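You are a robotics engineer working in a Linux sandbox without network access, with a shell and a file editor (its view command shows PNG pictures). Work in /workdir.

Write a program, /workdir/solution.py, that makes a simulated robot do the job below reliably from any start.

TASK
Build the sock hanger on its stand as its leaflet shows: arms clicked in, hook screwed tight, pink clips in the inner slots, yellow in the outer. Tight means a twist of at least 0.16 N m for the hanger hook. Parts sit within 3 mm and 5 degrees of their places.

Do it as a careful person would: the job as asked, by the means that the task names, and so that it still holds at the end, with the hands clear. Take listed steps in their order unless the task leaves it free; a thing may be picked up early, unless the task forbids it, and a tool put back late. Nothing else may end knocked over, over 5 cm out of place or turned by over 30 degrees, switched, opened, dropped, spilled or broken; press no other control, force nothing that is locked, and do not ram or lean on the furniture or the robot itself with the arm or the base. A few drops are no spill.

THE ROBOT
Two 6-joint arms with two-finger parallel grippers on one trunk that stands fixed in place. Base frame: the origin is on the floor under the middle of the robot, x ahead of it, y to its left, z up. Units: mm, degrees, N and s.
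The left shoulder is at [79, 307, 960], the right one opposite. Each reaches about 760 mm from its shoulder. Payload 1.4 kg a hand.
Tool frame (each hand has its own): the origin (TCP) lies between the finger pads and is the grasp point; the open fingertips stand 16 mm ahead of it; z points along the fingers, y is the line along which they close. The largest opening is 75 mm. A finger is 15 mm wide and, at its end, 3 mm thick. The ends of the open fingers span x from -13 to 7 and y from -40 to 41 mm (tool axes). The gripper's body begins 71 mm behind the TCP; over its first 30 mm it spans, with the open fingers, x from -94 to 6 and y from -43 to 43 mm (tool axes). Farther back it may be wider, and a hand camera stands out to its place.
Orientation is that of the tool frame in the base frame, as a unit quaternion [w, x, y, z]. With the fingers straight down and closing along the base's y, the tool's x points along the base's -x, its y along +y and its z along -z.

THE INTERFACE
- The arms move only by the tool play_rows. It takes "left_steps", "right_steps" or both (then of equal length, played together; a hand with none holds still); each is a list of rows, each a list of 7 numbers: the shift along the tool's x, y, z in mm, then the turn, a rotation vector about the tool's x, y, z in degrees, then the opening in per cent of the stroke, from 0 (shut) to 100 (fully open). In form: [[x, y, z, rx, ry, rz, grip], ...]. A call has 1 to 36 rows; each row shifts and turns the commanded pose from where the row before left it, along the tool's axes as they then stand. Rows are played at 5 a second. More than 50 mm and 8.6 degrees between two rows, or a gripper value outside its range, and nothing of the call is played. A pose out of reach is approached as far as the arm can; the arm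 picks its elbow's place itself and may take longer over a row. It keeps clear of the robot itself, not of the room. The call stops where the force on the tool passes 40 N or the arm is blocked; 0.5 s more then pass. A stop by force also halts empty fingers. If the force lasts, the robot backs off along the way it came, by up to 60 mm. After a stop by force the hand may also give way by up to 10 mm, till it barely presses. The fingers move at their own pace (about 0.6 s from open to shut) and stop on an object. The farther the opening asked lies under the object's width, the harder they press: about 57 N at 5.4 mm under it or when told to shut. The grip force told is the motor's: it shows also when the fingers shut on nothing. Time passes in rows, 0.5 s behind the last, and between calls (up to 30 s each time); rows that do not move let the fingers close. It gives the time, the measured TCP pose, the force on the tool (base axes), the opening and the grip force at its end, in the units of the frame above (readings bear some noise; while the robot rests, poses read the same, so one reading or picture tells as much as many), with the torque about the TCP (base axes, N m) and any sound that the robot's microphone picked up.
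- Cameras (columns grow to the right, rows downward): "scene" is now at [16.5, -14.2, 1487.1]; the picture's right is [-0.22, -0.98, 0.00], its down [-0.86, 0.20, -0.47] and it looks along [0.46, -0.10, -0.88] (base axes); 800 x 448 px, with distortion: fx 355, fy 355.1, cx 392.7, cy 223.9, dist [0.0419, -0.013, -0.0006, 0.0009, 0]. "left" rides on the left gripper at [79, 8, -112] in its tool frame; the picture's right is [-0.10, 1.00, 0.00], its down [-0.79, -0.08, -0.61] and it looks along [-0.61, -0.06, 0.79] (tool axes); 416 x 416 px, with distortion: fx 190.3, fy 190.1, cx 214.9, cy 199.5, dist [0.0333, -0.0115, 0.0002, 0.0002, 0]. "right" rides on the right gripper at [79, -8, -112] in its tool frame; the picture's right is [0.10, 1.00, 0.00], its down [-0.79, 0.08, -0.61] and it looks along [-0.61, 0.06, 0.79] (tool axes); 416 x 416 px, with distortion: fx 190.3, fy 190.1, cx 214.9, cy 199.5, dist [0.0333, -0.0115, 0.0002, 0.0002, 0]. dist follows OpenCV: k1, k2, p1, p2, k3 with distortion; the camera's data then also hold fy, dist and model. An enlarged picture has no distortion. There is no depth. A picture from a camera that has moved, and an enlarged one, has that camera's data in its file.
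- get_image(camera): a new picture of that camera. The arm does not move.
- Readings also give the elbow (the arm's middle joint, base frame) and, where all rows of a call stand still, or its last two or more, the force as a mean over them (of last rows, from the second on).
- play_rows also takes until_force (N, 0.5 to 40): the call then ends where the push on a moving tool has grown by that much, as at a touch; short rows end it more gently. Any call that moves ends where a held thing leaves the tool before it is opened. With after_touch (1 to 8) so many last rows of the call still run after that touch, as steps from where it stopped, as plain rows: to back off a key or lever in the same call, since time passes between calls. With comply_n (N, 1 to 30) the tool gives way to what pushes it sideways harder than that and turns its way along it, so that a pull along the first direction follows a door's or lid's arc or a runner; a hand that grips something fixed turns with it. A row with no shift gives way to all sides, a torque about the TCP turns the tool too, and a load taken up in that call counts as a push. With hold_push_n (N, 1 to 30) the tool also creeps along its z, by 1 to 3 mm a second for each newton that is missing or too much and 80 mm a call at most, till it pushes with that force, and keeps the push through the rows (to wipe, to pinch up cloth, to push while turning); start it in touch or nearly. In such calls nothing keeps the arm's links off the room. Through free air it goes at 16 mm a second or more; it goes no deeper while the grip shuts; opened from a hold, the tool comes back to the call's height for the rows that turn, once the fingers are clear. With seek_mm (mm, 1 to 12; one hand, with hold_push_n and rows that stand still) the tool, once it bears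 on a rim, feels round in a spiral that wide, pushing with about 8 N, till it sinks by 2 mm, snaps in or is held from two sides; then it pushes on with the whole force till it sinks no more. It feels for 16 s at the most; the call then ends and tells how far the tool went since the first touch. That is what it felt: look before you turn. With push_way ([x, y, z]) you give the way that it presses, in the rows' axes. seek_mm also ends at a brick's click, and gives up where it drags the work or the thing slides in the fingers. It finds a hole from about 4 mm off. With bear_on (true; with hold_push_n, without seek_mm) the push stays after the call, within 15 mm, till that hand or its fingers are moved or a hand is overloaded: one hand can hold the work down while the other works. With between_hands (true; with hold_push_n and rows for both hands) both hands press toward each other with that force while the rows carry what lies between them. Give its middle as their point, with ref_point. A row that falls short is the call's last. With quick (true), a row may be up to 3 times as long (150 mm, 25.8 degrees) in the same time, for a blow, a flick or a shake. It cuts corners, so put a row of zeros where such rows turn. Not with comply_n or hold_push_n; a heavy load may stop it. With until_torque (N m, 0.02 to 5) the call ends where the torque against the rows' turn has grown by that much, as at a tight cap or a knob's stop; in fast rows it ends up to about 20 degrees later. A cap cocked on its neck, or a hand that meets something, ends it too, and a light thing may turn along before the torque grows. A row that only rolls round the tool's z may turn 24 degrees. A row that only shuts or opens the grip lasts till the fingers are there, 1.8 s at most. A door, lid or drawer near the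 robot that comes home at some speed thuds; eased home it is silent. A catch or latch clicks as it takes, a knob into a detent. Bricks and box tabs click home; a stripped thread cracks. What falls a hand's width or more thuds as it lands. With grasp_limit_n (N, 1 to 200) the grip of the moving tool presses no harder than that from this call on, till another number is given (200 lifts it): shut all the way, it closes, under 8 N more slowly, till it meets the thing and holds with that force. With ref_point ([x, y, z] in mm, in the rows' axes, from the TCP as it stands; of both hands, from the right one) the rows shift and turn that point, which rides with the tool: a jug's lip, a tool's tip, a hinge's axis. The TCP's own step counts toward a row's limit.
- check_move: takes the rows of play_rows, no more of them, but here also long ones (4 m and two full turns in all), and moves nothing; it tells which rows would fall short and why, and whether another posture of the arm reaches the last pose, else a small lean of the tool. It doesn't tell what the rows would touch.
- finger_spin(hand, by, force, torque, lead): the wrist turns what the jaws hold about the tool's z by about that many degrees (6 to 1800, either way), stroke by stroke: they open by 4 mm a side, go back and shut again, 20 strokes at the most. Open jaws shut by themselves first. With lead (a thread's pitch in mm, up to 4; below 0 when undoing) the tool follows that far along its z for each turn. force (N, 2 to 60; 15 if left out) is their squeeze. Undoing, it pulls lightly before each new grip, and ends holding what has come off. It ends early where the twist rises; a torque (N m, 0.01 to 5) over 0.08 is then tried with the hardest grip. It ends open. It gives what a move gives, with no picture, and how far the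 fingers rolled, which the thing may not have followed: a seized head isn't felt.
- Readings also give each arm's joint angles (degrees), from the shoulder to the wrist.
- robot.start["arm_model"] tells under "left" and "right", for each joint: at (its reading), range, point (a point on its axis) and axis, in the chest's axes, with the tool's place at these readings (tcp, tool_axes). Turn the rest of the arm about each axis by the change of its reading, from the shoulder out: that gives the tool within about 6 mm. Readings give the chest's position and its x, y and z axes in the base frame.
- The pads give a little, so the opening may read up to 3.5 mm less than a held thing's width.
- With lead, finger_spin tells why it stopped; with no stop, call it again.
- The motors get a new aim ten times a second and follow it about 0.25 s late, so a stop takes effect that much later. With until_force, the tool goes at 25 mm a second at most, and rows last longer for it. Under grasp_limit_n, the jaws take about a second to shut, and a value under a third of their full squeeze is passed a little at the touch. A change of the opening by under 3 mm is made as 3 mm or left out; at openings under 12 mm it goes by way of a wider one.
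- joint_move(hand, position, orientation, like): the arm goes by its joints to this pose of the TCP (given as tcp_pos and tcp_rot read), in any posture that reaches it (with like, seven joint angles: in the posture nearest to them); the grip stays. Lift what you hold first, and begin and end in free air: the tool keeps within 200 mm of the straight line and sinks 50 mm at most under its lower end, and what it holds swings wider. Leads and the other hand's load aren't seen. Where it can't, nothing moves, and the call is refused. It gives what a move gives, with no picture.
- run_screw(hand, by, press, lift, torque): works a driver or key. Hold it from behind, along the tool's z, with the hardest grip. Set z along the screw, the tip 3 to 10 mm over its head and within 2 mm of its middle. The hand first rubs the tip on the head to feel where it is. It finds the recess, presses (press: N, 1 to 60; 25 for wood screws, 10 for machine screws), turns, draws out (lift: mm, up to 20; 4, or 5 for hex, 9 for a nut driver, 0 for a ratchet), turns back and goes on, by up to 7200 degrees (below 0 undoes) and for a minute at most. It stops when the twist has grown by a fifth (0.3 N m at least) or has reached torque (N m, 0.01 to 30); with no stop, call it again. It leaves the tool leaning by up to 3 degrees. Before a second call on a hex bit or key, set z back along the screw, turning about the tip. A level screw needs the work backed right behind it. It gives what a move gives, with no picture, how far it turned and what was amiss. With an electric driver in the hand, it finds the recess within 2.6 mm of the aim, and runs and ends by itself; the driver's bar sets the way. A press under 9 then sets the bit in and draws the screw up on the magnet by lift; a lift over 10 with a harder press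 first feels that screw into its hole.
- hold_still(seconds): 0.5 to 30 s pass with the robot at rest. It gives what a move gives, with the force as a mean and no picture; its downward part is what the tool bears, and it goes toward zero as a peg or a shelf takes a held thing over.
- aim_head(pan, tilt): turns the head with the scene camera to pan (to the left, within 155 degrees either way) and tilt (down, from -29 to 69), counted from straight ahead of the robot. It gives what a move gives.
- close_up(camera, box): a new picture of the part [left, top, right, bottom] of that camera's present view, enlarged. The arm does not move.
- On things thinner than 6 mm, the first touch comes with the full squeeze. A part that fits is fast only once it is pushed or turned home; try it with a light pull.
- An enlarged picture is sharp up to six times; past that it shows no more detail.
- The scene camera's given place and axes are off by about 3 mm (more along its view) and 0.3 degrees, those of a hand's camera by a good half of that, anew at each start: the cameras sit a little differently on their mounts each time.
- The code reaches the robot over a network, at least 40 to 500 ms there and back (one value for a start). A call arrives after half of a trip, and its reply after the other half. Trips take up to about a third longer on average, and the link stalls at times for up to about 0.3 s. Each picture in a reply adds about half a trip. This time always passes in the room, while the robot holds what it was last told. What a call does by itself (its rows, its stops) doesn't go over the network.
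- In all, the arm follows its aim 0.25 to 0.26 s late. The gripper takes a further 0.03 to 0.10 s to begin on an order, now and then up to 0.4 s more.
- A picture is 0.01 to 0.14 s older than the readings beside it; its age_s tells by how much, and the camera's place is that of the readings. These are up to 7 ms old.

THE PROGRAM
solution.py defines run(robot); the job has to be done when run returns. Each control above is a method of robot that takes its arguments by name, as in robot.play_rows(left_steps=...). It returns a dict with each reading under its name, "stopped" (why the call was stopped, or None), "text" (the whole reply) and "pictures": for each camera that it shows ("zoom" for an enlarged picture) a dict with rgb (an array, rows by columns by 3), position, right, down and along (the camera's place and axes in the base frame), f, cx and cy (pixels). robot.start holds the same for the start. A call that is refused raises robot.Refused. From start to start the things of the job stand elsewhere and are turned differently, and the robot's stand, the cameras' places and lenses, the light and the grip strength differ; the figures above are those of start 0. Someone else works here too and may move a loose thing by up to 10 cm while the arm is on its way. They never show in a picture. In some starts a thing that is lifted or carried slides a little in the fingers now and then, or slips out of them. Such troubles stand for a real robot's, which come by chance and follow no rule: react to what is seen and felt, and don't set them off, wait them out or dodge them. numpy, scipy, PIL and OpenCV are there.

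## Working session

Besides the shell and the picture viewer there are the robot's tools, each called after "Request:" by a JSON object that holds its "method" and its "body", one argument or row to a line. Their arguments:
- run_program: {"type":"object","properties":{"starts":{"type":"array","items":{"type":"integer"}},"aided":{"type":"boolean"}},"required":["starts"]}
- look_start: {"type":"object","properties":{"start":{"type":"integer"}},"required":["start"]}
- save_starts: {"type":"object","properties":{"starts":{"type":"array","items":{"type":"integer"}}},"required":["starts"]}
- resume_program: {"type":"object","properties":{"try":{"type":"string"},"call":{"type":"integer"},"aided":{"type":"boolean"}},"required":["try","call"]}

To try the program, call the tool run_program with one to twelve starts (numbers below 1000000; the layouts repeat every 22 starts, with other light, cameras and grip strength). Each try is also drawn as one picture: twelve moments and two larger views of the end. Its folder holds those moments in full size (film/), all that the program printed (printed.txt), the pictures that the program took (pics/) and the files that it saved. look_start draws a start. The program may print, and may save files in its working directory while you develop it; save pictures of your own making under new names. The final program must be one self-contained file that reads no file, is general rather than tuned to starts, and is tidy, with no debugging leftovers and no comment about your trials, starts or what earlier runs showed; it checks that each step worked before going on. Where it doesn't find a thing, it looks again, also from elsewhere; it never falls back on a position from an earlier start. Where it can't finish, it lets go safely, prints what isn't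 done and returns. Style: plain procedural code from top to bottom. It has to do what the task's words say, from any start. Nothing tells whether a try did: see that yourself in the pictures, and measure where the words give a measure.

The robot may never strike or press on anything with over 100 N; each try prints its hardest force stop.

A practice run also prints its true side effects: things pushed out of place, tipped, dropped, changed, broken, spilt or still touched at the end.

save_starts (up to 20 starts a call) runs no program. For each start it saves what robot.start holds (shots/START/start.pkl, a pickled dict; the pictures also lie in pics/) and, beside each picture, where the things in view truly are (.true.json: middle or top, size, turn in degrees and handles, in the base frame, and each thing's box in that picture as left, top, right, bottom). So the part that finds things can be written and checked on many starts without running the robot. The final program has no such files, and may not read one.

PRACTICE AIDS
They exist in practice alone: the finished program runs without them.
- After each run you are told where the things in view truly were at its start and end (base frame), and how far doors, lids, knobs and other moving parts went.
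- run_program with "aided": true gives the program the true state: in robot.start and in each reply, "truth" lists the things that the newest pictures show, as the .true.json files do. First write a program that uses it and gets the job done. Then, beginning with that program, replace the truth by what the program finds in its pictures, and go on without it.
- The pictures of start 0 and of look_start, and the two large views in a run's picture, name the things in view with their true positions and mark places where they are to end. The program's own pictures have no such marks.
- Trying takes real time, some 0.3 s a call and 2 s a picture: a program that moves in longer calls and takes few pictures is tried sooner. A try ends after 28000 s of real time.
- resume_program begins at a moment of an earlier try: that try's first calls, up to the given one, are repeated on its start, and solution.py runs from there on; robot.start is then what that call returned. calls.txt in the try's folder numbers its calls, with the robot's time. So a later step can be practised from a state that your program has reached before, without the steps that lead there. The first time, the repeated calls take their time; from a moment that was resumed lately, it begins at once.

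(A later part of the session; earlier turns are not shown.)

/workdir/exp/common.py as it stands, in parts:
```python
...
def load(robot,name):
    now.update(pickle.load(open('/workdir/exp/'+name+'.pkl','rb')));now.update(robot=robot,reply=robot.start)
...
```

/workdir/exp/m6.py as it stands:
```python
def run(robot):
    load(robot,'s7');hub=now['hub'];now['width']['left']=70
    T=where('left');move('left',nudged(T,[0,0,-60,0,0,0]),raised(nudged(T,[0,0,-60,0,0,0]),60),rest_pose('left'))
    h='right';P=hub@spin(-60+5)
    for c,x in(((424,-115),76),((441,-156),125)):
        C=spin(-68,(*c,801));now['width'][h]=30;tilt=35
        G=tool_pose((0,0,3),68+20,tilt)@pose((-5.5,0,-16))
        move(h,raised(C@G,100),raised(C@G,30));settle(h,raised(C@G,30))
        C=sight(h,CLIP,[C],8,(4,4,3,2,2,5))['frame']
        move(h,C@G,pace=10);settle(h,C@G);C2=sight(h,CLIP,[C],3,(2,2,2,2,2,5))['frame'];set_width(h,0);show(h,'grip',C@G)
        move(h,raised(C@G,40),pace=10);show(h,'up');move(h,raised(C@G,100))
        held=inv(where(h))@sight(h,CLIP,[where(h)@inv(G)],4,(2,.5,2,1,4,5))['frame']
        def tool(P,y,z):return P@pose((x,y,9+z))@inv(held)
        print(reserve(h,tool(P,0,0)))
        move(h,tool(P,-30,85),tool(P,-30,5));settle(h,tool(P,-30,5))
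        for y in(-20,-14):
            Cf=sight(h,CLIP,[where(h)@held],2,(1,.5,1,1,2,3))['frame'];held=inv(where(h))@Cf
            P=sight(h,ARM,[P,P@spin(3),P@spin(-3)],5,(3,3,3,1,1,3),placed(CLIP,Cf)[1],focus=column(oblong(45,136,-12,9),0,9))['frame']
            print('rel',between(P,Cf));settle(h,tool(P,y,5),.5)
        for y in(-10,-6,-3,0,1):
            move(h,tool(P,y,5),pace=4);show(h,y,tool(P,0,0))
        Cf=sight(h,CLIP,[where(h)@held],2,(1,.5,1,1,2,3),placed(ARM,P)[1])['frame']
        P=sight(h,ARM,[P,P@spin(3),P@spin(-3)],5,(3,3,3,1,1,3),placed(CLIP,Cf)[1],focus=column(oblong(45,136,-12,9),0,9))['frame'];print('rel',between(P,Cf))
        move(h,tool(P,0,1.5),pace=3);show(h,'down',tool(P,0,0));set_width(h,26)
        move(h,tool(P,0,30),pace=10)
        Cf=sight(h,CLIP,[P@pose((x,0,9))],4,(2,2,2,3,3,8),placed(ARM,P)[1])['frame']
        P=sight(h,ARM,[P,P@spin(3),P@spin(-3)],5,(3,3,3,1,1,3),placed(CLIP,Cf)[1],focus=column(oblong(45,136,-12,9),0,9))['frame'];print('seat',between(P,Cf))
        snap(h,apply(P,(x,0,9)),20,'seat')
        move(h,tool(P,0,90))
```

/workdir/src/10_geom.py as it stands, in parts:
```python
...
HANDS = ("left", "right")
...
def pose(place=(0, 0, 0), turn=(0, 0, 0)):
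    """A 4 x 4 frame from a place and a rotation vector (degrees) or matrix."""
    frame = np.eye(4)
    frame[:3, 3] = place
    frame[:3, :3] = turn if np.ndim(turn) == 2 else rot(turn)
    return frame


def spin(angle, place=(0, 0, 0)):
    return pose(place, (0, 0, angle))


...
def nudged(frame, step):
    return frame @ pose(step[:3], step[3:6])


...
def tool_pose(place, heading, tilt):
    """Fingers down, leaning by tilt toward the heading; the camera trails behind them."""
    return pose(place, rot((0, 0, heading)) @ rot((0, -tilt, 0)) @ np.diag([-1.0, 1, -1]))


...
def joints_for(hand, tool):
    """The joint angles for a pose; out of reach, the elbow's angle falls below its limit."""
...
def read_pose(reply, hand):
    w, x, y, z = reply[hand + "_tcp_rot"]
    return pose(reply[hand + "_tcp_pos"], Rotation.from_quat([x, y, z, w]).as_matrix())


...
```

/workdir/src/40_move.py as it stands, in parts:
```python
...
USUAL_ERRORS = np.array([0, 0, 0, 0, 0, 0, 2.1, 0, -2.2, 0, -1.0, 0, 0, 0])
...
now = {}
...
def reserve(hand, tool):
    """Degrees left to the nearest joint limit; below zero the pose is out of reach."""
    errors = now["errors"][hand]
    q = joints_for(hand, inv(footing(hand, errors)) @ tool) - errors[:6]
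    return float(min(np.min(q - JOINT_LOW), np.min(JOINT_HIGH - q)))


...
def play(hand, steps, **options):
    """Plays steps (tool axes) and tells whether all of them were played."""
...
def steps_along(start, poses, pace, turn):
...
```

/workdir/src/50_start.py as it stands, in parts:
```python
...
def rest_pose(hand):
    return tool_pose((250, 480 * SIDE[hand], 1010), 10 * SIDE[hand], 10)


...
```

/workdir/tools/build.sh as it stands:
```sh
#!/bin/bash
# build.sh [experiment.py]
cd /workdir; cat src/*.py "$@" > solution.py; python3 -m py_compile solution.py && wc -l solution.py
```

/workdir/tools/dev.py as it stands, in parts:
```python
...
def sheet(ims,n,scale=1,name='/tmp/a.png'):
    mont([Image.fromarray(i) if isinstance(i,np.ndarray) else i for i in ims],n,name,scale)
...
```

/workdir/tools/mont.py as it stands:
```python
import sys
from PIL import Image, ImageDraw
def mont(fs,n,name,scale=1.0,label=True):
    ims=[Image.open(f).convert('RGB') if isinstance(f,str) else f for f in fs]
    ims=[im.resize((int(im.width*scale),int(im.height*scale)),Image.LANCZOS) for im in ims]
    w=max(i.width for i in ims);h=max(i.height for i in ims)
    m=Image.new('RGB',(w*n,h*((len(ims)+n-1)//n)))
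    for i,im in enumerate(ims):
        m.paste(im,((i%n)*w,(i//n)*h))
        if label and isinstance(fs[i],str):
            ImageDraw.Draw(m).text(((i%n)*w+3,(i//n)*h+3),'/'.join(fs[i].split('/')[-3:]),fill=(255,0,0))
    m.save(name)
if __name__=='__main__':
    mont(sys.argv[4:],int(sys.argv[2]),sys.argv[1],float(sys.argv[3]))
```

Request:
{"method": "resume_program", "body": {
  "try": "runs/018_start7",
  "call": 521
}}

```text
start 7: the program ran to its end; ended at 730 s after 101 calls; force stops 13, the hardest at 40 N; side effects: none; picture: runs/019_start7/film.png
truly, at the start (base frame, mm): hanger arm middle [244.0, 93.0, 738.0], turned -41.0 degrees; pink hanger clip middle [424.0, -115.0, 769.0], turned -68.0 degrees; yellow hanger clip middle [441.0, -156.0, 769.0], turned -68.0 degrees; hanger arm middle [275.0, 129.0, 738.0], turned -41.0 degrees; pink hanger clip middle [482.0, -139.0, 769.0], turned -68.0 degrees; yellow hanger clip middle [465.0, -99.0, 769.0], turned -68.0 degrees; hanger arm middle [307.0, 165.0, 738.0], turned -41.0 degrees; pink hanger clip middle [506.0, -82.0, 769.0], turned -68.0 degrees; yellow hanger clip middle [522.0, -123.0, 769.0], turned -68.0 degrees; hanger arm middle [338.0, 201.0, 738.0], turned -41.0 degrees; pink hanger clip middle [563.0, -106.0, 769.0], turned -68.0 degrees; yellow hanger clip middle [546.0, -65.0, 769.0], turned -68.0 degrees; hanger arm middle [370.0, 237.0, 738.0], turned -41.0 degrees; pink hanger clip middle [587.0, -48.0, 769.0], turned -68.0 degrees; yellow hanger clip middle [604.0, -89.0, 769.0], turned -68.0 degrees; hanger arm middle [402.0, 273.0, 738.0], turned -41.0 degrees
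truly, at the end (base frame, mm): hanger arm middle [244.0, 93.0, 738.0], turned -41.0 degrees; pink hanger clip middle [524.0, -14.0, 726.0], turned -42.0 degrees; yellow hanger clip middle [643.0, 61.0, 726.0], turned -21.0 degrees; hanger arm middle [275.0, 129.0, 738.0], turned -41.0 degrees; pink hanger clip middle [482.0, -139.0, 769.0], turned -68.0 degrees; yellow hanger clip middle [465.0, -99.0, 769.0], turned -68.0 degrees; hanger arm middle [307.0, 165.0, 738.0], turned -41.0 degrees; pink hanger clip middle [506.0, -82.0, 769.0], turned -68.0 degrees; yellow hanger clip middle [522.0, -123.0, 769.0], turned -68.0 degrees; hanger arm middle [338.0, 201.0, 738.0], turned -41.0 degrees; pink hanger clip middle [563.0, -106.0, 769.0], turned -68.0 degrees; yellow hanger clip middle [546.0, -65.0, 769.0], turned -68.0 degrees; hanger arm middle [370.0, 237.0, 738.0], turned -41.0 degrees; pink hanger clip middle [588.0, -48.0, 769.0], turned -67.0 degrees; yellow hanger clip middle [604.0, -89.0, 769.0], turned -68.0 degrees; hanger arm middle [606.0, 47.0, 810.0], turned -39.0 degrees
 -1.89  0.03 -0.63 -3.08]
   fit 16 right 0.79 388 [ 2.83  4.46  2.6  -0.2   0.2   1.36]
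rel [116.56 -47.12  31.37   0.87  -0.91  -5.54]
   fit 17 right 0.35 321 [ 0.29 -1.04 -2.09 -0.81  3.72  0.98]
   fit 18 right 0.76 370 [ 0.94  0.53  0.66  0.19 -0.01 -0.29]
rel [115.59 -48.11  21.87  -0.21   3.28  -3.53]
-10 r t 721.1 [612.36 -15.01 851.27] [-38.02 -30.04   7.75   1.24   2.66  -2.83] F [ 2.1  0.2 -2.8] [-0.05, 0.08, -0.06] op 11.5 52.0  ['right hand out of reach, approached as far as the arm can: row 1 (row 1: the arm is stretched; short by 4.0 mm and 0.0 degrees)', 'stops so far: 13, the hardest at 40 N']
-6 r t 722.0 [611.91 -14.88 850.97] [-38.46 -29.91   7.45   1.26   2.8   -2.69] F [ 1.1 -0.4 -2.5] [-0.02, 0.13, -0.04] op 11.5 52.0  ['right hand out of reach, approached as far as the arm can: row 1 (row 1: the arm is stretched; short by 3.0 mm and 0.0 degrees)', 'stops so far: 13, the hardest at 40 N']
-3 r t 722.8 [613.02 -13.93 851.42] [-37.36 -28.96   7.91   1.27   2.41  -2.6 ] F [ 1.7  0.4 -3.3] [-0.07, 0.09, -0.06] op 11.5 52.2  ['right hand out of reach, approached as far as the arm can: row 1 (row 1: the arm is stretched; short by 4.0 mm and 0.0 degrees)', 'stops so far: 13, the hardest at 40 N']
0 r t 723.6 [613.23 -13.22 853.39] [-37.15 -28.26   9.88   1.38   2.18  -2.58] F [-0.1  0.3 -1.8] [0.01, 0.07, -0.02] op 11.5 51.9  ['right hand out of reach, approached as far as the arm can: row 1 (row 1: the arm is stretched; short by 3.0 mm and 0.0 degrees)', 'stops so far: 13, the hardest at 40 N']
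1 r t 724.4 [613.2  -12.71 853.34] [-37.18 -27.74   9.82   1.46   2.18  -2.41] F [ 1.1  0.7 -3.2] [-0.03, 0.06, -0.04] op 11.5 52.4  ['right hand out of reach, approached as far as the arm can: row 1 (row 1: the arm is stretched; short by 4.0 mm and 0.0 degrees)', 'stops so far: 13, the hardest at 40 N']
   fit 19 right 0.28 326 [ 0.08 -0.87 -1.8  -0.74  0.83  4.95]
   fit 20 right 0.72 356 [-1.06  0.84  0.49  0.16 -0.14 -0.02]
rel [113.68 -46.82  15.77  -1.     3.64   2.61]
down r t 725.8 [613.21 -11.67 853.08] [-36.73 -27.97   8.79   1.28   2.18  -2.08] F [ 0.2 -1.  -0.8] [0.02, 0.08, -0.03] op 11.5 52.2  ['right hand out of reach, approached as far as the arm can: row 2 (row 2: the arm is stretched; short by 5.0 mm and 0.0 degrees)', 'stops so far: 13, the hardest at 40 N']
   fit 21 right 0.16 250 [ 4.83  3.08  5.58  2.64 -6.42 -6.85]
   fit 22 right 0.7 440 [ 0.24  0.35 -0.12  0.02 -0.14 -0.35]
seat [129.61   3.53  14.39   2.63  -6.28  -6.5 ]
```

```bash
cd /workdir; head -42 runs/019_start7/printed.txt | cut -c1-330; python3 tools/mont.py /tmp/a.png 4 0.5 runs/019_start7/fit00{1,2,3,4,5,6,7,8}.jpg
```

```text
   fit 1 right 0.69 334 [ 2.49 -4.26  1.68 -0.82 -0.11 -1.77]
   fit 2 right 0.65 341 [-0.7   0.19 -0.84 -0.71 -0.22 -0.07]
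grip r t 651.6 [ 417.08 -120.25  822.15] [ 0.3  -0.02  0.14  0.02 -0.12 -0.24] F [1.7 1.5 0.2] [0.06, 0.06, 0.04] op 11.5 52.3  
up r t 653.2 [ 416.93 -119.98  860.46]  F [ 0.6  0.3 -2.6] [0.01, -0.07, 0.0] op 11.5 52.5  
   fit 3 right 0.81 294 [-0.32 -0.56 -0.56  0.26  0.19  0.73]
-9.62006737733239
   fit 4 right 0.81 309 [-0.01 -0.23 -0.03 -0.83  0.32 -1.07]
   fit 5 right 0.81 347 [ 1.37  2.25 -2.23 -0.32 -0.   -0.12]
rel [ 74.29 -32.23  15.75  -0.58   0.32  -0.66]
   fit 6 right 0.82 283 [-0.02 -0.01 -0.    0.    0.06  0.51]
   fit 7 right 0.85 405 [ 0.36  1.28  0.83 -0.39 -0.03  0.22]
rel [ 76.92 -17.54  19.64   1.55  -0.33   0.48]
-10 r t 675.0 [574.48  23.32 789.39] [-30.19 -18.58 -47.61  -2.59   6.02   0.63] F [-2.5 -2.  -1.9] [0.0, -0.04, 0.04] op 11.5 51.8 stopped in row 3 (right hand): the force on the tool passed its limit at 40 N (the readings are from after the stop); the commanded pose is now the measured one ['stops so far: 6, the hardest at 40 
-6 r t 676.2 [569.38  21.06 781.79] [-35.29 -20.84 -55.21  -3.28   7.29   0.67] F [ 9.4  5.3 -2. ] [-0.03, 0.08, -0.03] op 11.5 51.5 stopped in row 3 (right hand): the force on the tool passed its limit at 40 N (the readings are from after the stop); the commanded pose is now the measured one ['stops so far: 7, the hardest at 40
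-3 r t 677.3 [568.56  20.24 778.88] [-36.11 -21.67 -58.12  -3.55   7.44   0.5 ] F [ 6.9  5.3 -0.8] [-0.07, 0.06, -0.04] op 11.5 51.5 stopped in row 3 (right hand): the force on the tool passed its limit at 40 N (the readings are from after the stop); the commanded pose is now the measured one ['stops so far: 8, the hardest at 40
0 r t 678.5 [566.93  19.69 773.14] [-37.74 -22.22 -63.86  -3.76   7.86   0.61] F [ 2.   0.8 -0.7] [0.03, -0.02, 0.02] op 11.5 51.6 stopped in row 3 (right hand): the force on the tool passed its limit at 40 N (the readings are from after the stop); the commanded pose is now the measured one ['stops so far: 9, the hardest at 40 N
1 r t 679.8 [555.46  13.56 757.62] [-49.21 -28.34 -79.38  -5.58  10.76   0.52] F [ 4.3  2.3 -3.2] [-0.03, 0.06, 0.03] op 11.5 52.2 stopped in row 2 (right hand): the force on the tool passed its limit at 40 N (the readings are from after the stop); the commanded pose is now the measured one ['stops so far: 10, the hardest at 40 
   fit 8 right 0.32 295 [-0.91  1.72  3.5   1.1   0.24  2.21]
   fit 9 right 0.0 0 [ 0.  0.  0. -0.  0. -0.]
rel [ 54.29 -53.95 -68.21 -10.01   5.09   2.72]
down r t 681.4 [551.72  10.5  749.98] [-52.95 -31.4  -87.02  -6.38  11.82   0.45] F [-4.5 -2.7 -2.9] [-0.05, 0.1, 0.01] op 11.5 52.1 stopped in row 4 (right hand): the force on the tool passed its limit at 40 N (the readings are from after the stop); the commanded pose is now the measured one ['stops so far: 11, the hardest at 4
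   fit 10 right 0.16 43 [ 3.19 -1.88 -5.02  0.01  1.98  1.08]
   fit 11 right 0.0 0 [ 0.  0. -0.  0.  0.  0.]
seat [79.19 -1.88  3.98  0.01  1.98  1.08]
   fit 12 right 0.71 338 [ 3.37 -4.32  1.94 -0.21 -0.14 -0.34]
   fit 13 right 0.67 341 [ 0.15  0.14 -0.68  0.39  0.18 -0.47]
grip r t 701.8 [ 433.7  -161.96  822.52] [-0.21  0.28  0.3  -0.04  0.06  0.05] F [1.5 0.5 0.4] [0.01, -0.02, 0.0] op 11.5 52.1  ['stops so far: 13, the hardest at 40 N']
up r t 703.5 [ 433.92 -162.49  861.44]  F [ 0.3  0.7 -2.7] [-0.01, -0.04, -0.01] op 11.5 52.2  ['stops so far: 13, the hardest at 40 N']
   fit 14 right 0.78 306 [-0.24  0.05 -0.37 -0.15 -0.08 -0.11]
-36.39525084842586
   fit 15 right 0.31 310 [-0.69 -1.41 -1.89  0.03 -0.63 -3.08]
   fit 16 right 0.79 388 [ 2.83  4.46  2.6  -0.2   0.2   1.36]
rel [116.56 -47.12  31.37   0.87  -0.91  -5.54]
   fit 17 right 0.35 321 [ 0.29 -1.04 -2.09 -0.81  3.72  0.98]
   fit 18 right 0.76 370 [ 0.94  0.53  0.66  0.19 -0.01 -0.29]
rel [115.59 -48.11  21.87  -0.21   3.28  -3.53]
-10 r t 721.1 [612.36 -15.01 851.27] [-38.02 -30.04   7.75   1.24   2.66  -2.83] F [ 2.1  0.2 -2.8] [-0.05, 0.08, -0.06] op 11.5 52.0  ['right hand out of reach, approached as far as the arm can: row 1 (row 1: the arm is stretched; short by 4.0 mm and 0.0 degrees)', 'stops so far: 13, the hardest at 40 N']
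-6 r t 722.0 [611.91 -14.88 850.97] [-38.46 -29.91   7.45   1.26   2.8   -2.69] F [ 1.1 -0.4 -2.5] [-0.02, 0.13, -0.04] op 11.5 52.0  ['right hand out of reach, approached as far as the arm can: row 1 (row 1: the arm is stretched; short by 3.0 mm and 0.0 degrees)', 'stops so far: 13, the hardest at 40 N']
-3 r t 722.8 [613.02 -13.93 851.42] [-37.36 -28.96   7.91   1.27   2.41  -2.6 ] F [ 1.7  0.4 -3.3] [-0.07, 0.09, -0.06] op 11.5 52.2  ['right hand out of reach, approached as far as the arm can: row 1 (row 1: the arm is stretched; short by 4.0 mm and 0.0 degrees)', 'stops so far: 13, the hardest at 40 N']
0 r t 723.6 [613.23 -13.22 853.39] [-37.15 -28.26   9.88   1.38   2.18  -2.58] F [-0.1  0.3 -1.8] [0.01, 0.07, -0.02] op 11.5 51.9  ['right hand out of reach, approached as far as the arm can: row 1 (row 1: the arm is stretched; short by 3.0 mm and 0.0 degrees)', 'stops so far: 13, the hardest at 40 N']
1 r t 724.4 [613.2  -12.71 853.34] [-37.18 -27.74   9.82   1.46   2.18  -2.41] F [ 1.1  0.7 -3.2] [-0.03, 0.06, -0.04] op 11.5 52.4  ['right hand out of reach, approached as far as the arm can: row 1 (row 1: the arm is stretched; short by 4.0 mm and 0.0 degrees)', 'stops so far: 13, the hardest at 40 N']
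   fit 19 right 0.28 326 [ 0.08 -0.87 -1.8  -0.74  0.83  4.95]
```

View /tmp/a.png

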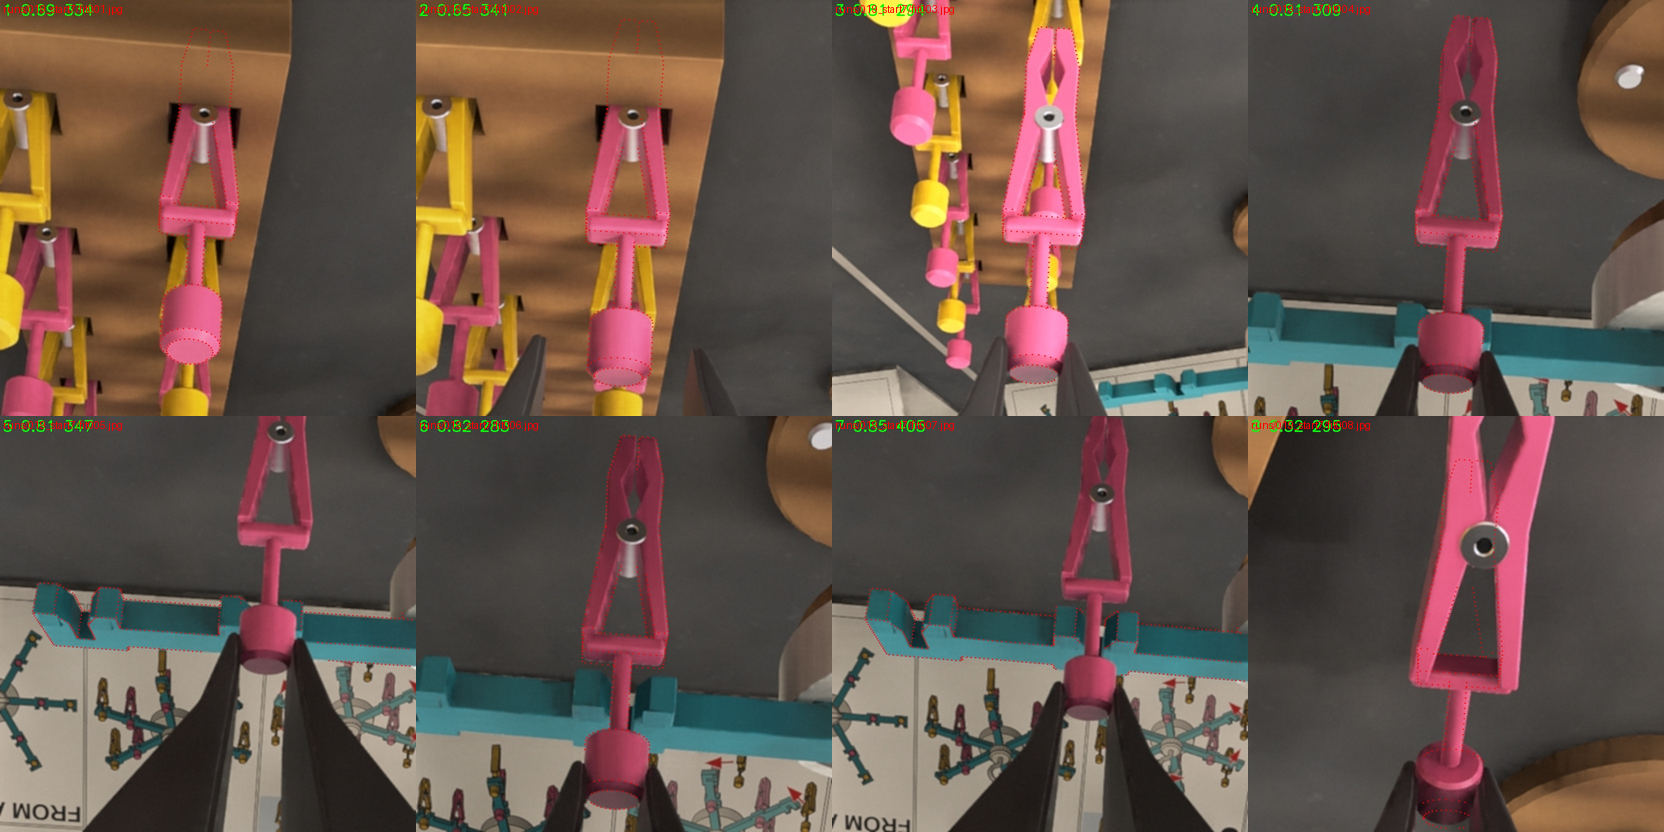

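```bash
cd /workdir
sed -i 's/tilt=35/tilt=52/; s/68+20/68+12/; s/print(reserve(h,tool(P,0,0)))/print(reserve(h,tool(P,0,0)),reserve(h,tool(P,-30,85)),joints_for(h,tool(P,0,0)))/' exp/m6.py; tools/build.sh exp/common.py exp/m6.py
cat > /tmp/t.py <<'EOF'
exec(open('/workdir/tools/dev.py').read())
now.update(pickle.load(open('exp/s7.pkl','rb')));hub=now['hub'];P=hub@spin(-55)
G=tool_pose((0,0,3),80,52)@pose((-5.5,0,-16))
for x in(76,125):print([reserve('right',P@pose((x,y,z))@G) for y,z in((0,9),(-30,94))],joints_for('right',P@pose((x,0,9))@G))
H=pickle.load(open('tools/hubs.pkl','rb'));print(type(H),len(H))
for k in H:print(k,H[k][:3,3] if hasattr(H[k],'shape') else H[k])
EOF
python3 /tmp/t.py
```

```text
736 solution.py
[59.465395988602765, 62.84977461650759] [30.66 55.43 69.5   3.42 82.82 -5.65]
[50.71982016259314, 54.474923167225185] [25.82 60.25 60.06  8.53 79.04 -8.71]
<class 'dict'> 22Traceback (most recent call last):
  File "/tmp/t.py", line 6, in <module>
    for k in H:print(k,H[k][:3,3] if hasattr(H[k],'shape') else H[k])
                       ~~~~^^^^^^
IndexError: too many indices for array: array is 1-dimensional, but 2 were indexed
```

Request:
{"method": "resume_program", "body": {
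  "try": "runs/018_start7",
  "call": 521
}}

```text
start 7: the program ran to its end; ended at 729 s after 97 calls; force stops 0; side effects: none; picture: runs/020_start7/film.png
truly, at the start (base frame, mm): hanger arm middle [244.0, 93.0, 738.0], turned -41.0 degrees; pink hanger clip middle [424.0, -115.0, 769.0], turned -68.0 degrees; yellow hanger clip middle [441.0, -156.0, 769.0], turned -68.0 degrees; hanger arm middle [275.0, 129.0, 738.0], turned -41.0 degrees; pink hanger clip middle [482.0, -139.0, 769.0], turned -68.0 degrees; yellow hanger clip middle [465.0, -99.0, 769.0], turned -68.0 degrees; hanger arm middle [307.0, 165.0, 738.0], turned -41.0 degrees; pink hanger clip middle [506.0, -82.0, 769.0], turned -68.0 degrees; yellow hanger clip middle [522.0, -123.0, 769.0], turned -68.0 degrees; hanger arm middle [338.0, 201.0, 738.0], turned -41.0 degrees; pink hanger clip middle [563.0, -106.0, 769.0], turned -68.0 degrees; yellow hanger clip middle [546.0, -65.0, 769.0], turned -68.0 degrees; hanger arm middle [370.0, 237.0, 738.0], turned -41.0 degrees; pink hanger clip middle [587.0, -48.0, 769.0], turned -68.0 degrees; yellow hanger clip middle [604.0, -89.0, 769.0], turned -68.0 degrees; hanger arm middle [402.0, 273.0, 738.0], turned -41.0 degrees
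truly, at the end (base frame, mm): hanger arm middle [244.0, 93.0, 738.0], turned -41.0 degrees; pink hanger clip middle [607.0, 47.0, 788.0], turned -40.0 degrees; yellow hanger clip middle [645.0, 18.0, 788.0], turned -42.0 degrees; hanger arm middle [275.0, 129.0, 738.0], turned -41.0 degrees; pink hanger clip middle [482.0, -139.0, 769.0], turned -68.0 degrees; yellow hanger clip middle [465.0, -99.0, 769.0], turned -68.0 degrees; hanger arm middle [307.0, 165.0, 738.0], turned -41.0 degrees; pink hanger clip middle [506.0, -82.0, 769.0], turned -68.0 degrees; yellow hanger clip middle [522.0, -123.0, 769.0], turned -68.0 degrees; hanger arm middle [338.0, 201.0, 738.0], turned -41.0 degrees; pink hanger clip middle [563.0, -106.0, 769.0], turned -68.0 degrees; yellow hanger clip middle [546.0, -65.0, 769.0], turned -68.0 degrees; hanger arm middle [370.0, 237.0, 738.0], turned -41.0 degrees; pink hanger clip middle [587.0, -48.0, 769.0], turned -68.0 degrees; yellow hanger clip middle [604.0, -89.0, 769.0], turned -68.0 degrees; hanger arm middle [606.0, 47.0, 810.0], turned -39.0 degrees
5  3.22 -0.13  0.58  0.02] F [-7.6 -4.4  0.7] [0.05, -0.03, 0.05] op 11.3 52.0  
   fit 8 right 0.72 278 [-0.04  0.27 -0.07  0.32 -0.17 -0.53]
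   fit 9 right 0.88 397 [-0.26  1.15 -0.89 -0.12 -0.27  1.88]
rel [75.54 -3.7  12.6  -0.05  0.45 -2.38]
down r t 675.3 [599.67  38.7  836.95] [-1.64 -2.12  1.62 -0.5   0.17 -0.64] F [-8.4 -5.7  2.4] [-0.09, 0.06, -0.02] op 11.3 51.7  
   fit 10 right 0.68 319 [ 1.12 -4.53  1.32 -4.51  1.11 -0.63]
   fit 11 right 0.85 396 [ 1.45  0.29  0.49 -0.3  -0.3  -4.02]
seat [75.88  0.44  9.42 -4.25  1.25  3.4 ]
   fit 12 right 0.65 343 [ 2.81 -4.63  2.41  0.16 -0.03 -1.85]
   fit 13 right 0.61 308 [-0.01  1.06 -2.53 -0.91 -0.08  2.91]
grip r t 695.4 [ 428.63 -162.17  820.45] [-0.01 -0.2  -0.12 -0.12 -0.14  0.1 ] F [0.  0.4 1.6] [-0.04, 0.12, 0.03] op 11.3 51.4  
up r t 697.0 [ 428.54 -162.59  859.54]  F [ 0.4  0.9 -3.2] [0.0, -0.05, -0.01] op 11.3 52.1  
   fit 14 right 0.73 286 [-0.51 -0.71 -1.94  0.12 -0.01  1.56]
51.56934402412894 55.55947327739848 [26.69 59.54 61.04  7.82 84.03 -5.79]
   fit 15 right 0.63 285 [ 0.16  0.21 -0.31  0.15 -0.12  1.94]
   fit 16 right 0.81 368 [-1.54 -3.79  0.21  0.2   0.43  0.91]
rel [127.05 -26.28  14.97   0.36  -0.73   0.93]
   fit 17 right 0.69 283 [ 0.26  0.04  0.71 -0.91  0.62 -0.53]
   fit 18 right 0.83 360 [-0.68 -0.4   1.1   0.21  0.12  0.66]
rel [125.07 -20.13  13.83  -0.98   0.69  -1.37]
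-10 r t 718.1 [626.08  -2.72 847.7 ] [-5.89 -6.75 10.58  0.4  -0.27  0.47] F [-7.  -3.2 -0.1] [0.03, -0.05, 0.03] op 11.3 52.3  
-6 r t 719.3 [627.48  -0.72 841.17] [-4.49 -4.75  4.05  0.   -0.02 -0.07] F [-6.9 -4.2  1.2] [0.02, -0.02, 0.05] op 11.3 52.3  
-3 r t 720.3 [630.09   1.91 842.45] [-1.88 -2.12  5.33  0.01 -0.11 -0.08] F [-7.6 -5.3  1. ] [0.01, -0.03, 0.04] op 11.3 52.0  
0 r t 721.3 [631.81   4.13 841.85] [-0.16  0.1   4.74  0.06 -0.16 -0.15] F [-6.5 -4.6  1. ] [0.01, -0.05, 0.01] op 11.3 52.1  
1 r t 722.3 [632.54   5.55 842.28] [ 0.57  1.52  5.16 -0.21  0.03  0.01] F [-7.1 -4.6 -0.6] [0.06, -0.05, 0.01] op 11.3 52.3  
   fit 19 right 0.7 263 [-0.23  0.09  0.3  -0.53 -0.21 -1.31]
   fit 20 right 0.86 401 [-0.42 -0.71 -1.6  -0.32 -0.11  1.73]
rel [124.7   -1.58  15.8   -0.39  -0.21  -3.03]
down r t 724.0 [633.87   5.94 837.17] [-0.02 -0.61  1.37  0.06  0.43 -0.78] F [-7.9 -4.   0.6] [0.05, -0.05, -0.01] op 11.3 52.0  
   fit 21 right 0.85 308 [ 0.58  0.81  2.2  -0.94  0.63 -0.33]
   fit 22 right 0.75 397 [ 1.25  0.61  1.14 -0.21  0.08  0.37]
seat [124.32  -0.63  10.23  -0.73   0.56  -0.69]
```

```bash
cd /workdir; cut -c1-200 runs/020_start7/printed.txt | head -30;  python3 tools/mont.py /tmp/a.png 4 0.5 runs/020_start7/fit0{07,08,09,10,11,19,21,22}.jpg
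```

```text
   fit 1 right 0.63 326 [ 1.44 -3.89  2.42  0.08 -0.11 -0.32]
   fit 2 right 0.64 316 [-1.11  0.58 -0.98  0.11 -0.2   0.26]
grip r t 650.5 [ 412.96 -120.4   821.59] [ 1.09 -0.76  1.01 -0.1  -0.08 -0.23] F [0.9 1.1 0.8] [-0.02, -0.03, -0.02] op 11.3 52.0  
up r t 652.1 [ 411.04 -120.83  859.53]  F [ 0.5  0.4 -2.6] [0.03, 0.0, -0.01] op 11.3 52.1  
   fit 3 right 0.74 284 [-0.54 -0.78 -1.57 -0.77  0.71  1.7 ]
60.84798439319454 64.25723189006625 [31.12 54.84 70.97  1.48 84.79 -4.65]
   fit 4 right 0.71 284 [ 0.03  0.1  -0.09 -0.1   0.03 -0.31]
   fit 5 right 0.86 389 [ 1.94  3.28 -1.45  0.1  -0.37 -1.06]
rel [ 74.53 -31.82  14.71  -0.22   0.32   0.75]
   fit 6 right 0.72 285 [ 0.04  0.16  0.13 -0.23  0.06  0.  ]
   fit 7 right 0.88 398 [-0.16  0.45 -0.01  0.08  0.13 -0.07]
rel [ 77.32 -18.18  16.27   0.14  -0.12   0.08]
-10 r t 669.2 [591.81  30.61 839.62] [-7.19 -7.37  3.77 -0.24  0.32 -0.1 ] F [ 0.8  0.4 -0.2] [0.08, -0.08, -0.02] op 11.3 51.8  
-6 r t 670.5 [594.5   33.53 841.13] [-4.5  -4.45  5.28 -0.11  0.42  0.14] F [-3.  -1.6  0.8] [-0.02, 0.03, 0.01] op 11.3 52.1  
-3 r t 671.5 [595.04  35.2  840.86] [-3.97 -2.78  5.01 -0.14  0.31  0.22] F [-1.2 -1.5  1.6] [-0.02, 0.07, 0.04] op 11.3 51.8  
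0 r t 672.6 [598.69  37.48 838.74] [-0.31 -0.5   2.89  0.12  0.5   0.13] F [-6.8 -5.2  1.7] [-0.01, 0.0, 0.03] op 11.3 52.6  
1 r t 673.7 [598.47  38.23 839.07] [-0.54  0.25  3.22 -0.13  0.58  0.02] F [-7.6 -4.4  0.7] [0.05, -0.03, 0.05] op 11.3 52.0  
   fit 8 right 0.72 278 [-0.04  0.27 -0.07  0.32 -0.17 -0.53]
   fit 9 right 0.88 397 [-0.26  1.15 -0.89 -0.12 -0.27  1.88]
rel [75.54 -3.7  12.6  -0.05  0.45 -2.38]
down r t 675.3 [599.67  38.7  836.95] [-1.64 -2.12  1.62 -0.5   0.17 -0.64] F [-8.4 -5.7  2.4] [-0.09, 0.06, -0.02] op 11.3 51.7  
   fit 10 right 0.68 319 [ 1.12 -4.53  1.32 -4.51  1.11 -0.63]
   fit 11 right 0.85 396 [ 1.45  0.29  0.49 -0.3  -0.3  -4.02]
seat [75.88  0.44  9.42 -4.25  1.25  3.4 ]
   fit 12 right 0.65 343 [ 2.81 -4.63  2.41  0.16 -0.03 -1.85]
   fit 13 right 0.61 308 [-0.01  1.06 -2.53 -0.91 -0.08  2.91]
grip r t 695.4 [ 428.63 -162.17  820.45] [-0.01 -0.2  -0.12 -0.12 -0.14  0.1 ] F [0.  0.4 1.6] [-0.04, 0.12, 0.03] op 11.3 51.4  
up r t 697.0 [ 428.54 -162.59  859.54]  F [ 0.4  0.9 -3.2] [0.0, -0.05, -0.01] op 11.3 52.1  
   fit 14 right 0.73 286 [-0.51 -0.71 -1.94  0.12 -0.01  1.56]
51.56934402412894 55.55947327739848 [26.69 59.54 61.04  7.82 84.03 -5.79]
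```

View /tmp/a.png

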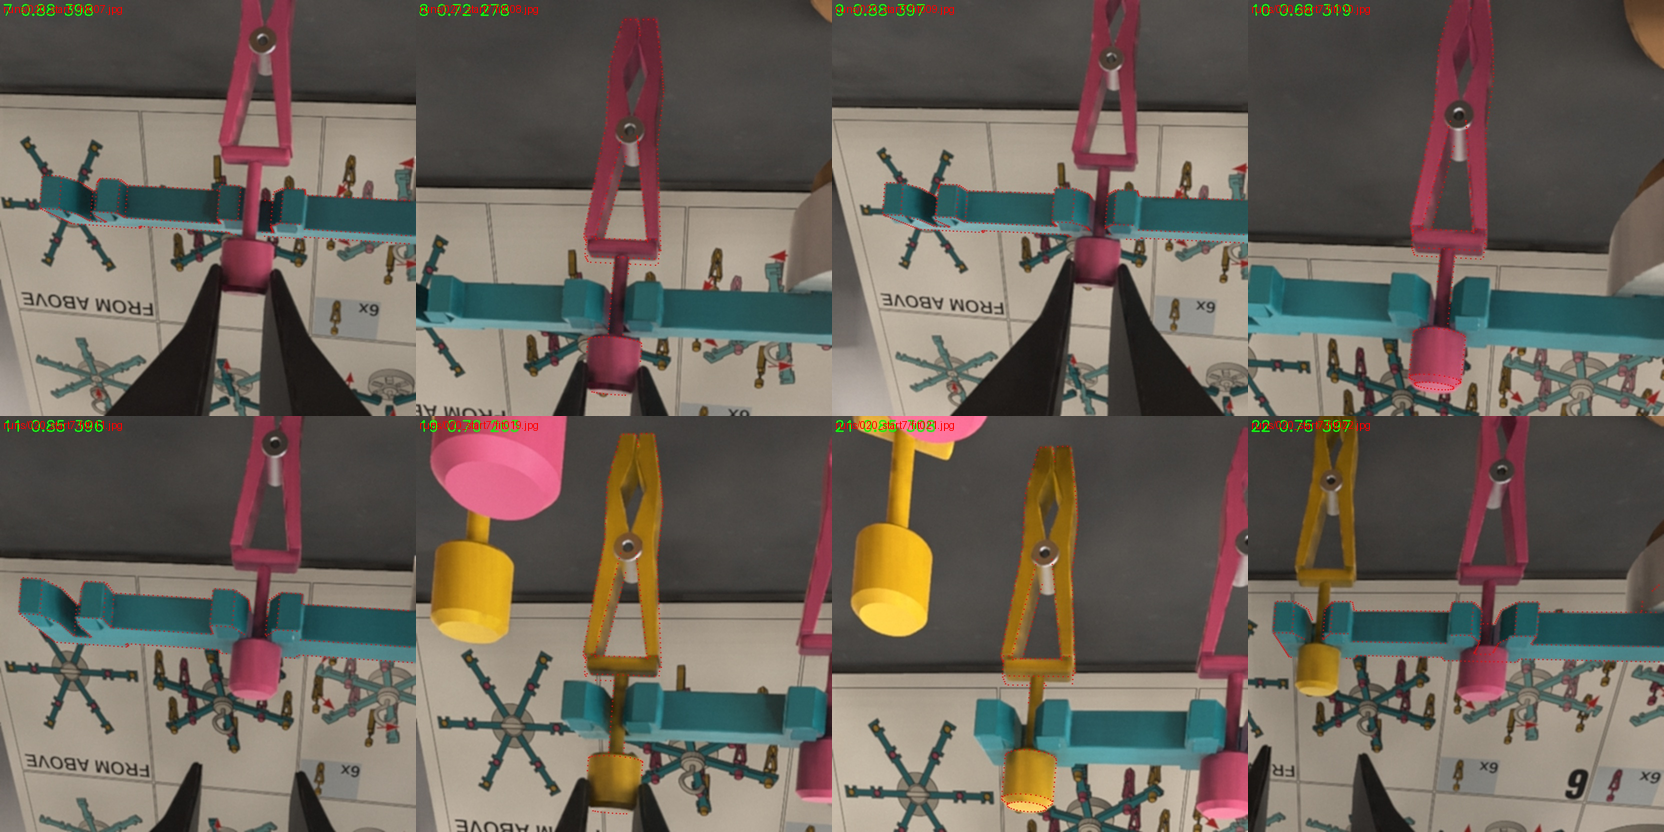

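```bash
cd /workdir; ls runs/020_start7/pics/*.png | wc -l; grep -c . runs/020_start7/printed.txt; grep -n heard runs/020_start7/printed.txt; cat > /tmp/t.py <<'EOF'
exec(open('/workdir/tools/dev.py').read())
fs=sorted(glob.glob('runs/020_start7/pics/*.png'));print([os.path.basename(f) for f in fs][-26:])
fs=fs[-24:]
g=lambda i:cv2.imread(fs[i])[:,:,::-1]
def up(im):return (255*(im/255.)**.7).astype(np.uint8)
sheet([up(g(i)) for i in(4,5,11,17,19,23)],3,1.4)
EOF
python3 /tmp/t.py
```

```text
25
48
['579_zoom.png', '585_zoom.png', '591_zoom.png', '595_zoom.png', '601_zoom.png', '602_zoom.png', '609_zoom.png', '610_zoom.png', '618_zoom.png', '619_zoom.png', '623_zoom.png', '624_zoom.png', '625_zoom.png', '632_zoom.png', '639_zoom.png', '643_zoom.png', '651_zoom.png', '652_zoom.png', '658_zoom.png', '659_zoom.png', '670_zoom.png', '671_zoom.png', '675_zoom.png', '676_zoom.png', '677_zoom.png']
```

View /tmp/a.png

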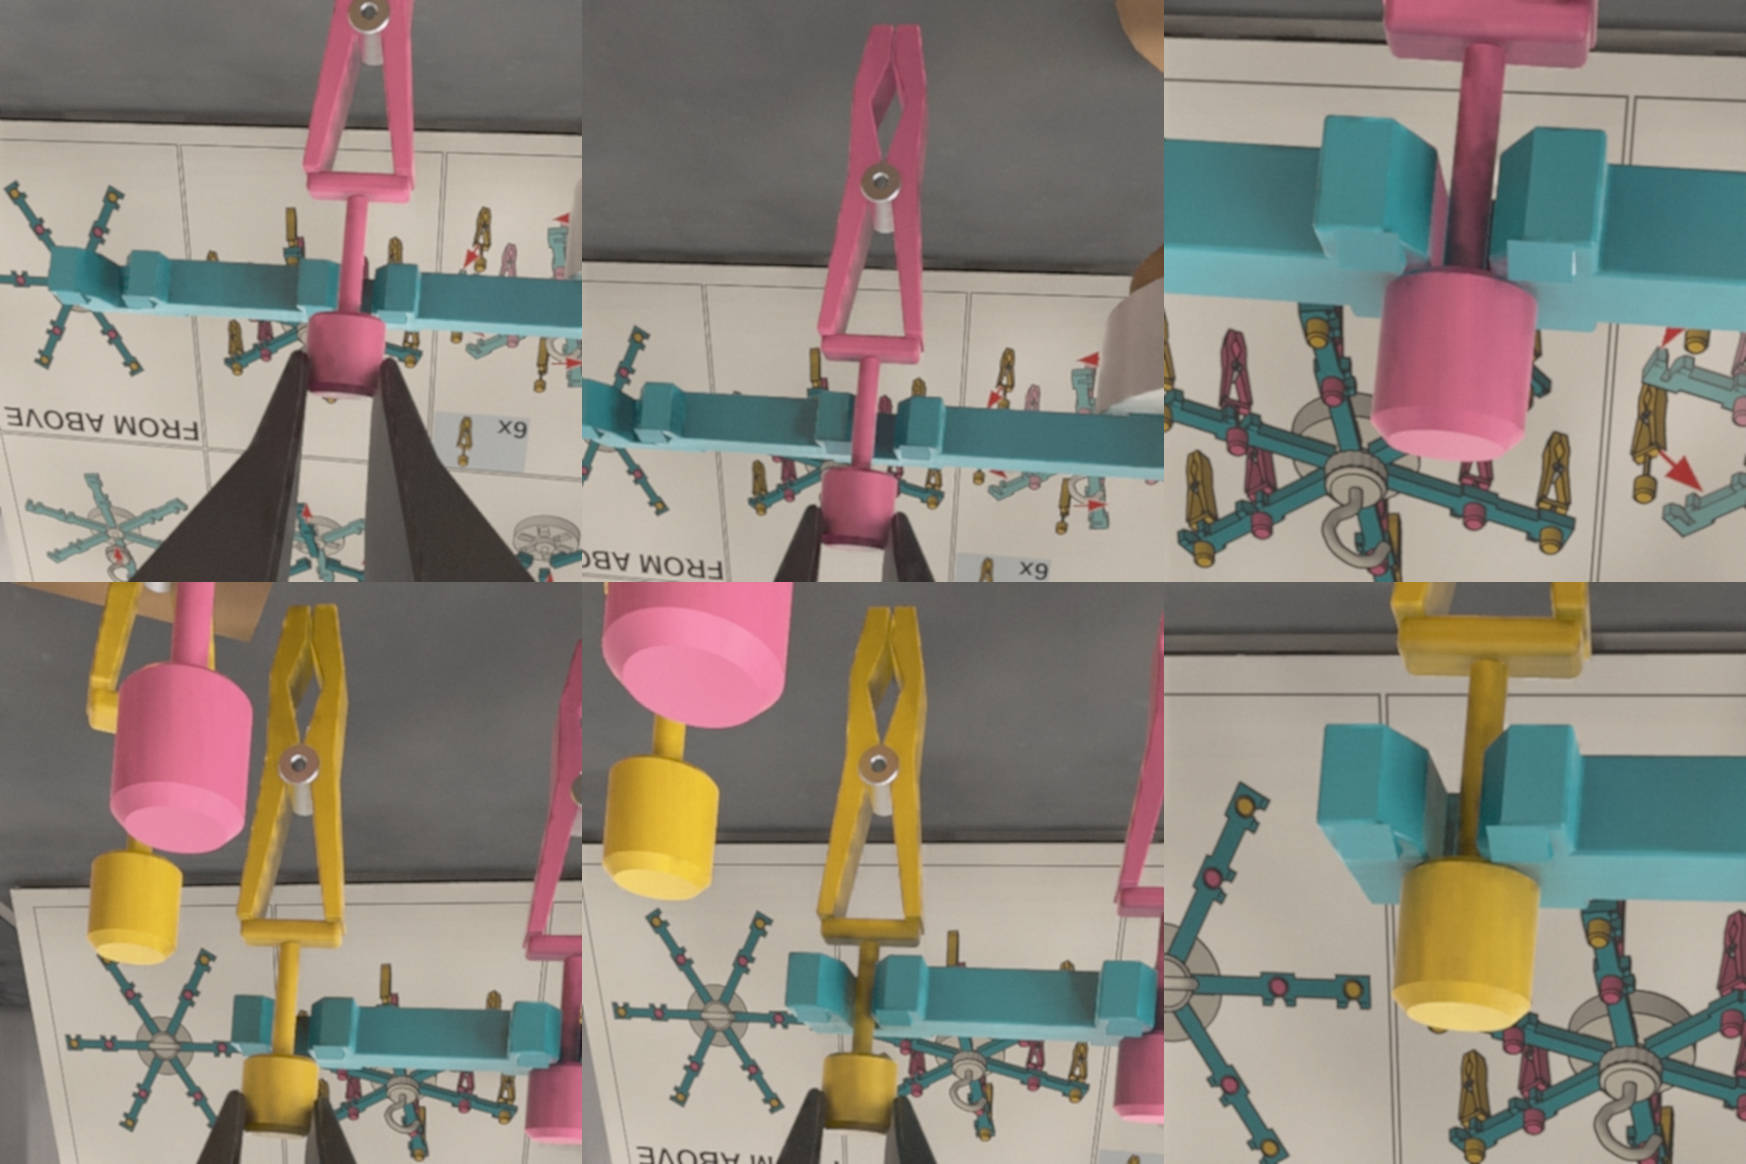

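```bash
cd /workdir
cat > exp/m7.py <<'EOF'
def run(robot):
    start=robot.start
    now.update(robot=robot, reply=start, lens=start["pictures"], width={h: 75 for h in HANDS},errors={h: USUAL_ERRORS for h in HANDS})
    rng=np.random.default_rng(0);log=[]
    for h,T in(('left',tool_pose((560,60,930),-30,25)),('right',tool_pose((600,-40,930),40,50)),('right',tool_pose((380,-200,920),0,10))):
        cmd=read_pose(now['reply'],h) if not any(l[0]==h for l in log) else cmd
        def go(steps):
            nonlocal cmd
            play(h,steps)
            for s in steps:cmd=nudged(cmd,s)
            log.append((h,cmd,read_pose(now['reply'],h),len(steps),now['reply']['clock']))
        go(steps_along(cmd,[T],40,8)+[np.zeros(6)])
        for i in range(40):
            s=rng.choice([1.5,4,10]);N=nudged(cmd if i%5 else T,np.r_[rng.normal(size=3)*s,rng.normal(size=3)*s*.15])
            go(steps_along(cmd,[N],12,8)+[np.zeros(6)]*int(rng.integers(0,2)))
            if i%8==0:go([np.zeros(6)]*3)
        go(steps_along(cmd,[rest_pose(h)],40,8))
    pickle.dump(log,open('log.pkl','wb'))
EOF
tools/build.sh exp/common.py exp/m7.py
```

```text
725 solution.py
```

Request:
{"method": "run_program", "body": {
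  "starts": [7,3]
}}

```text
start 7: the program ran to its end; ended at 156 s after 141 calls; force stops 0; side effects: none; picture: runs/021_start7/film.png
truly, at the start (base frame, mm): hanger arm middle [244.0, 93.0, 738.0], turned -41.0 degrees; pink hanger clip middle [424.0, -115.0, 769.0], turned -68.0 degrees; yellow hanger clip middle [441.0, -156.0, 769.0], turned -68.0 degrees; hanger arm middle [275.0, 129.0, 738.0], turned -41.0 degrees; pink hanger clip middle [482.0, -139.0, 769.0], turned -68.0 degrees; yellow hanger clip middle [465.0, -99.0, 769.0], turned -68.0 degrees; hanger arm middle [307.0, 165.0, 738.0], turned -41.0 degrees; pink hanger clip middle [506.0, -82.0, 769.0], turned -68.0 degrees; yellow hanger clip middle [522.0, -123.0, 769.0], turned -68.0 degrees; hanger arm middle [338.0, 201.0, 738.0], turned -41.0 degrees; pink hanger clip middle [563.0, -106.0, 769.0], turned -68.0 degrees; yellow hanger clip middle [546.0, -65.0, 769.0], turned -68.0 degrees; hanger arm middle [370.0, 237.0, 738.0], turned -41.0 degrees; pink hanger clip middle [587.0, -48.0, 769.0], turned -68.0 degrees; yellow hanger clip middle [604.0, -89.0, 769.0], turned -68.0 degrees; hanger arm middle [402.0, 273.0, 738.0], turned -41.0 degrees
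truly, at the end (base frame, mm): hanger arm middle [244.0, 93.0, 738.0], turned -41.0 degrees; pink hanger clip middle [424.0, -115.0, 769.0], turned -68.0 degrees; yellow hanger clip middle [441.0, -156.0, 769.0], turned -68.0 degrees; hanger arm middle [275.0, 129.0, 738.0], turned -41.0 degrees; pink hanger clip middle [482.0, -139.0, 769.0], turned -68.0 degrees; yellow hanger clip middle [465.0, -99.0, 769.0], turned -68.0 degrees; hanger arm middle [307.0, 165.0, 738.0], turned -41.0 degrees; pink hanger clip middle [506.0, -82.0, 769.0], turned -68.0 degrees; yellow hanger clip middle [522.0, -123.0, 769.0], turned -68.0 degrees; hanger arm middle [338.0, 201.0, 738.0], turned -41.0 degrees; pink hanger clip middle [563.0, -106.0, 769.0], turned -68.0 degrees; yellow hanger clip middle [546.0, -65.0, 769.0], turned -68.0 degrees; hanger arm middle [370.0, 237.0, 738.0], turned -41.0 degrees; pink hanger clip middle [587.0, -48.0, 769.0], turned -68.0 degrees; yellow hanger clip middle [604.0, -89.0, 769.0], turned -68.0 degrees; hanger arm middle [402.0, 273.0, 738.0], turned -41.0 degrees

start 3: the program ran to its end; ended at 173 s after 141 calls; force stops 0; side effects: none; picture: runs/021_start3/film.png
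truly, at the start (base frame, mm): hanger arm middle [320.0, 313.0, 738.0], turned -117.0 degrees; pink hanger clip middle [308.0, -247.0, 769.0], turned -79.0 degrees; yellow hanger clip middle [316.0, -291.0, 769.0], turned -79.0 degrees; hanger arm middle [363.0, 291.0, 738.0], turned -117.0 degrees; pink hanger clip middle [360.0, -282.0, 769.0], turned -79.0 degrees; yellow hanger clip middle [352.0, -239.0, 769.0], turned -79.0 degrees; hanger arm middle [405.0, 269.0, 738.0], turned -117.0 degrees; pink hanger clip middle [395.0, -231.0, 769.0], turned -79.0 degrees; yellow hanger clip middle [403.0, -274.0, 769.0], turned -79.0 degrees; hanger arm middle [470.0, -55.0, 726.0], turned 122.0 degrees; pink hanger clip middle [446.0, -266.0, 769.0], turned -79.0 degrees; yellow hanger clip middle [438.0, -223.0, 769.0], turned -79.0 degrees; hanger arm middle [491.0, 225.0, 738.0], turned -117.0 degrees; pink hanger clip middle [481.0, -215.0, 769.0], turned -79.0 degrees; yellow hanger clip middle [489.0, -258.0, 769.0], turned -79.0 degrees; hanger arm middle [533.0, 203.0, 738.0], turned -117.0 degrees
truly, at the end (base frame, mm): hanger arm middle [320.0, 313.0, 738.0], turned -117.0 degrees; pink hanger clip middle [308.0, -247.0, 769.0], turned -79.0 degrees; yellow hanger clip middle [316.0, -291.0, 769.0], turned -79.0 degrees; hanger arm middle [363.0, 291.0, 738.0], turned -117.0 degrees; pink hanger clip middle [360.0, -282.0, 769.0], turned -79.0 degrees; yellow hanger clip middle [352.0, -239.0, 769.0], turned -79.0 degrees; hanger arm middle [405.0, 269.0, 738.0], turned -117.0 degrees; pink hanger clip middle [395.0, -231.0, 769.0], turned -79.0 degrees; yellow hanger clip middle [403.0, -274.0, 769.0], turned -79.0 degrees; hanger arm middle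 [470.0, -55.0, 726.0], turned 122.0 degrees; pink hanger clip middle [446.0, -266.0, 769.0], turned -79.0 degrees; yellow hanger clip middle [438.0, -223.0, 769.0], turned -79.0 degrees; hanger arm middle [491.0, 225.0, 738.0], turned -117.0 degrees; pink hanger clip middle [481.0, -215.0, 769.0], turned -79.0 degrees; yellow hanger clip middle [489.0, -258.0, 769.0], turned -79.0 degrees; hanger arm middle [533.0, 203.0, 738.0], turned -117.0 degrees
```

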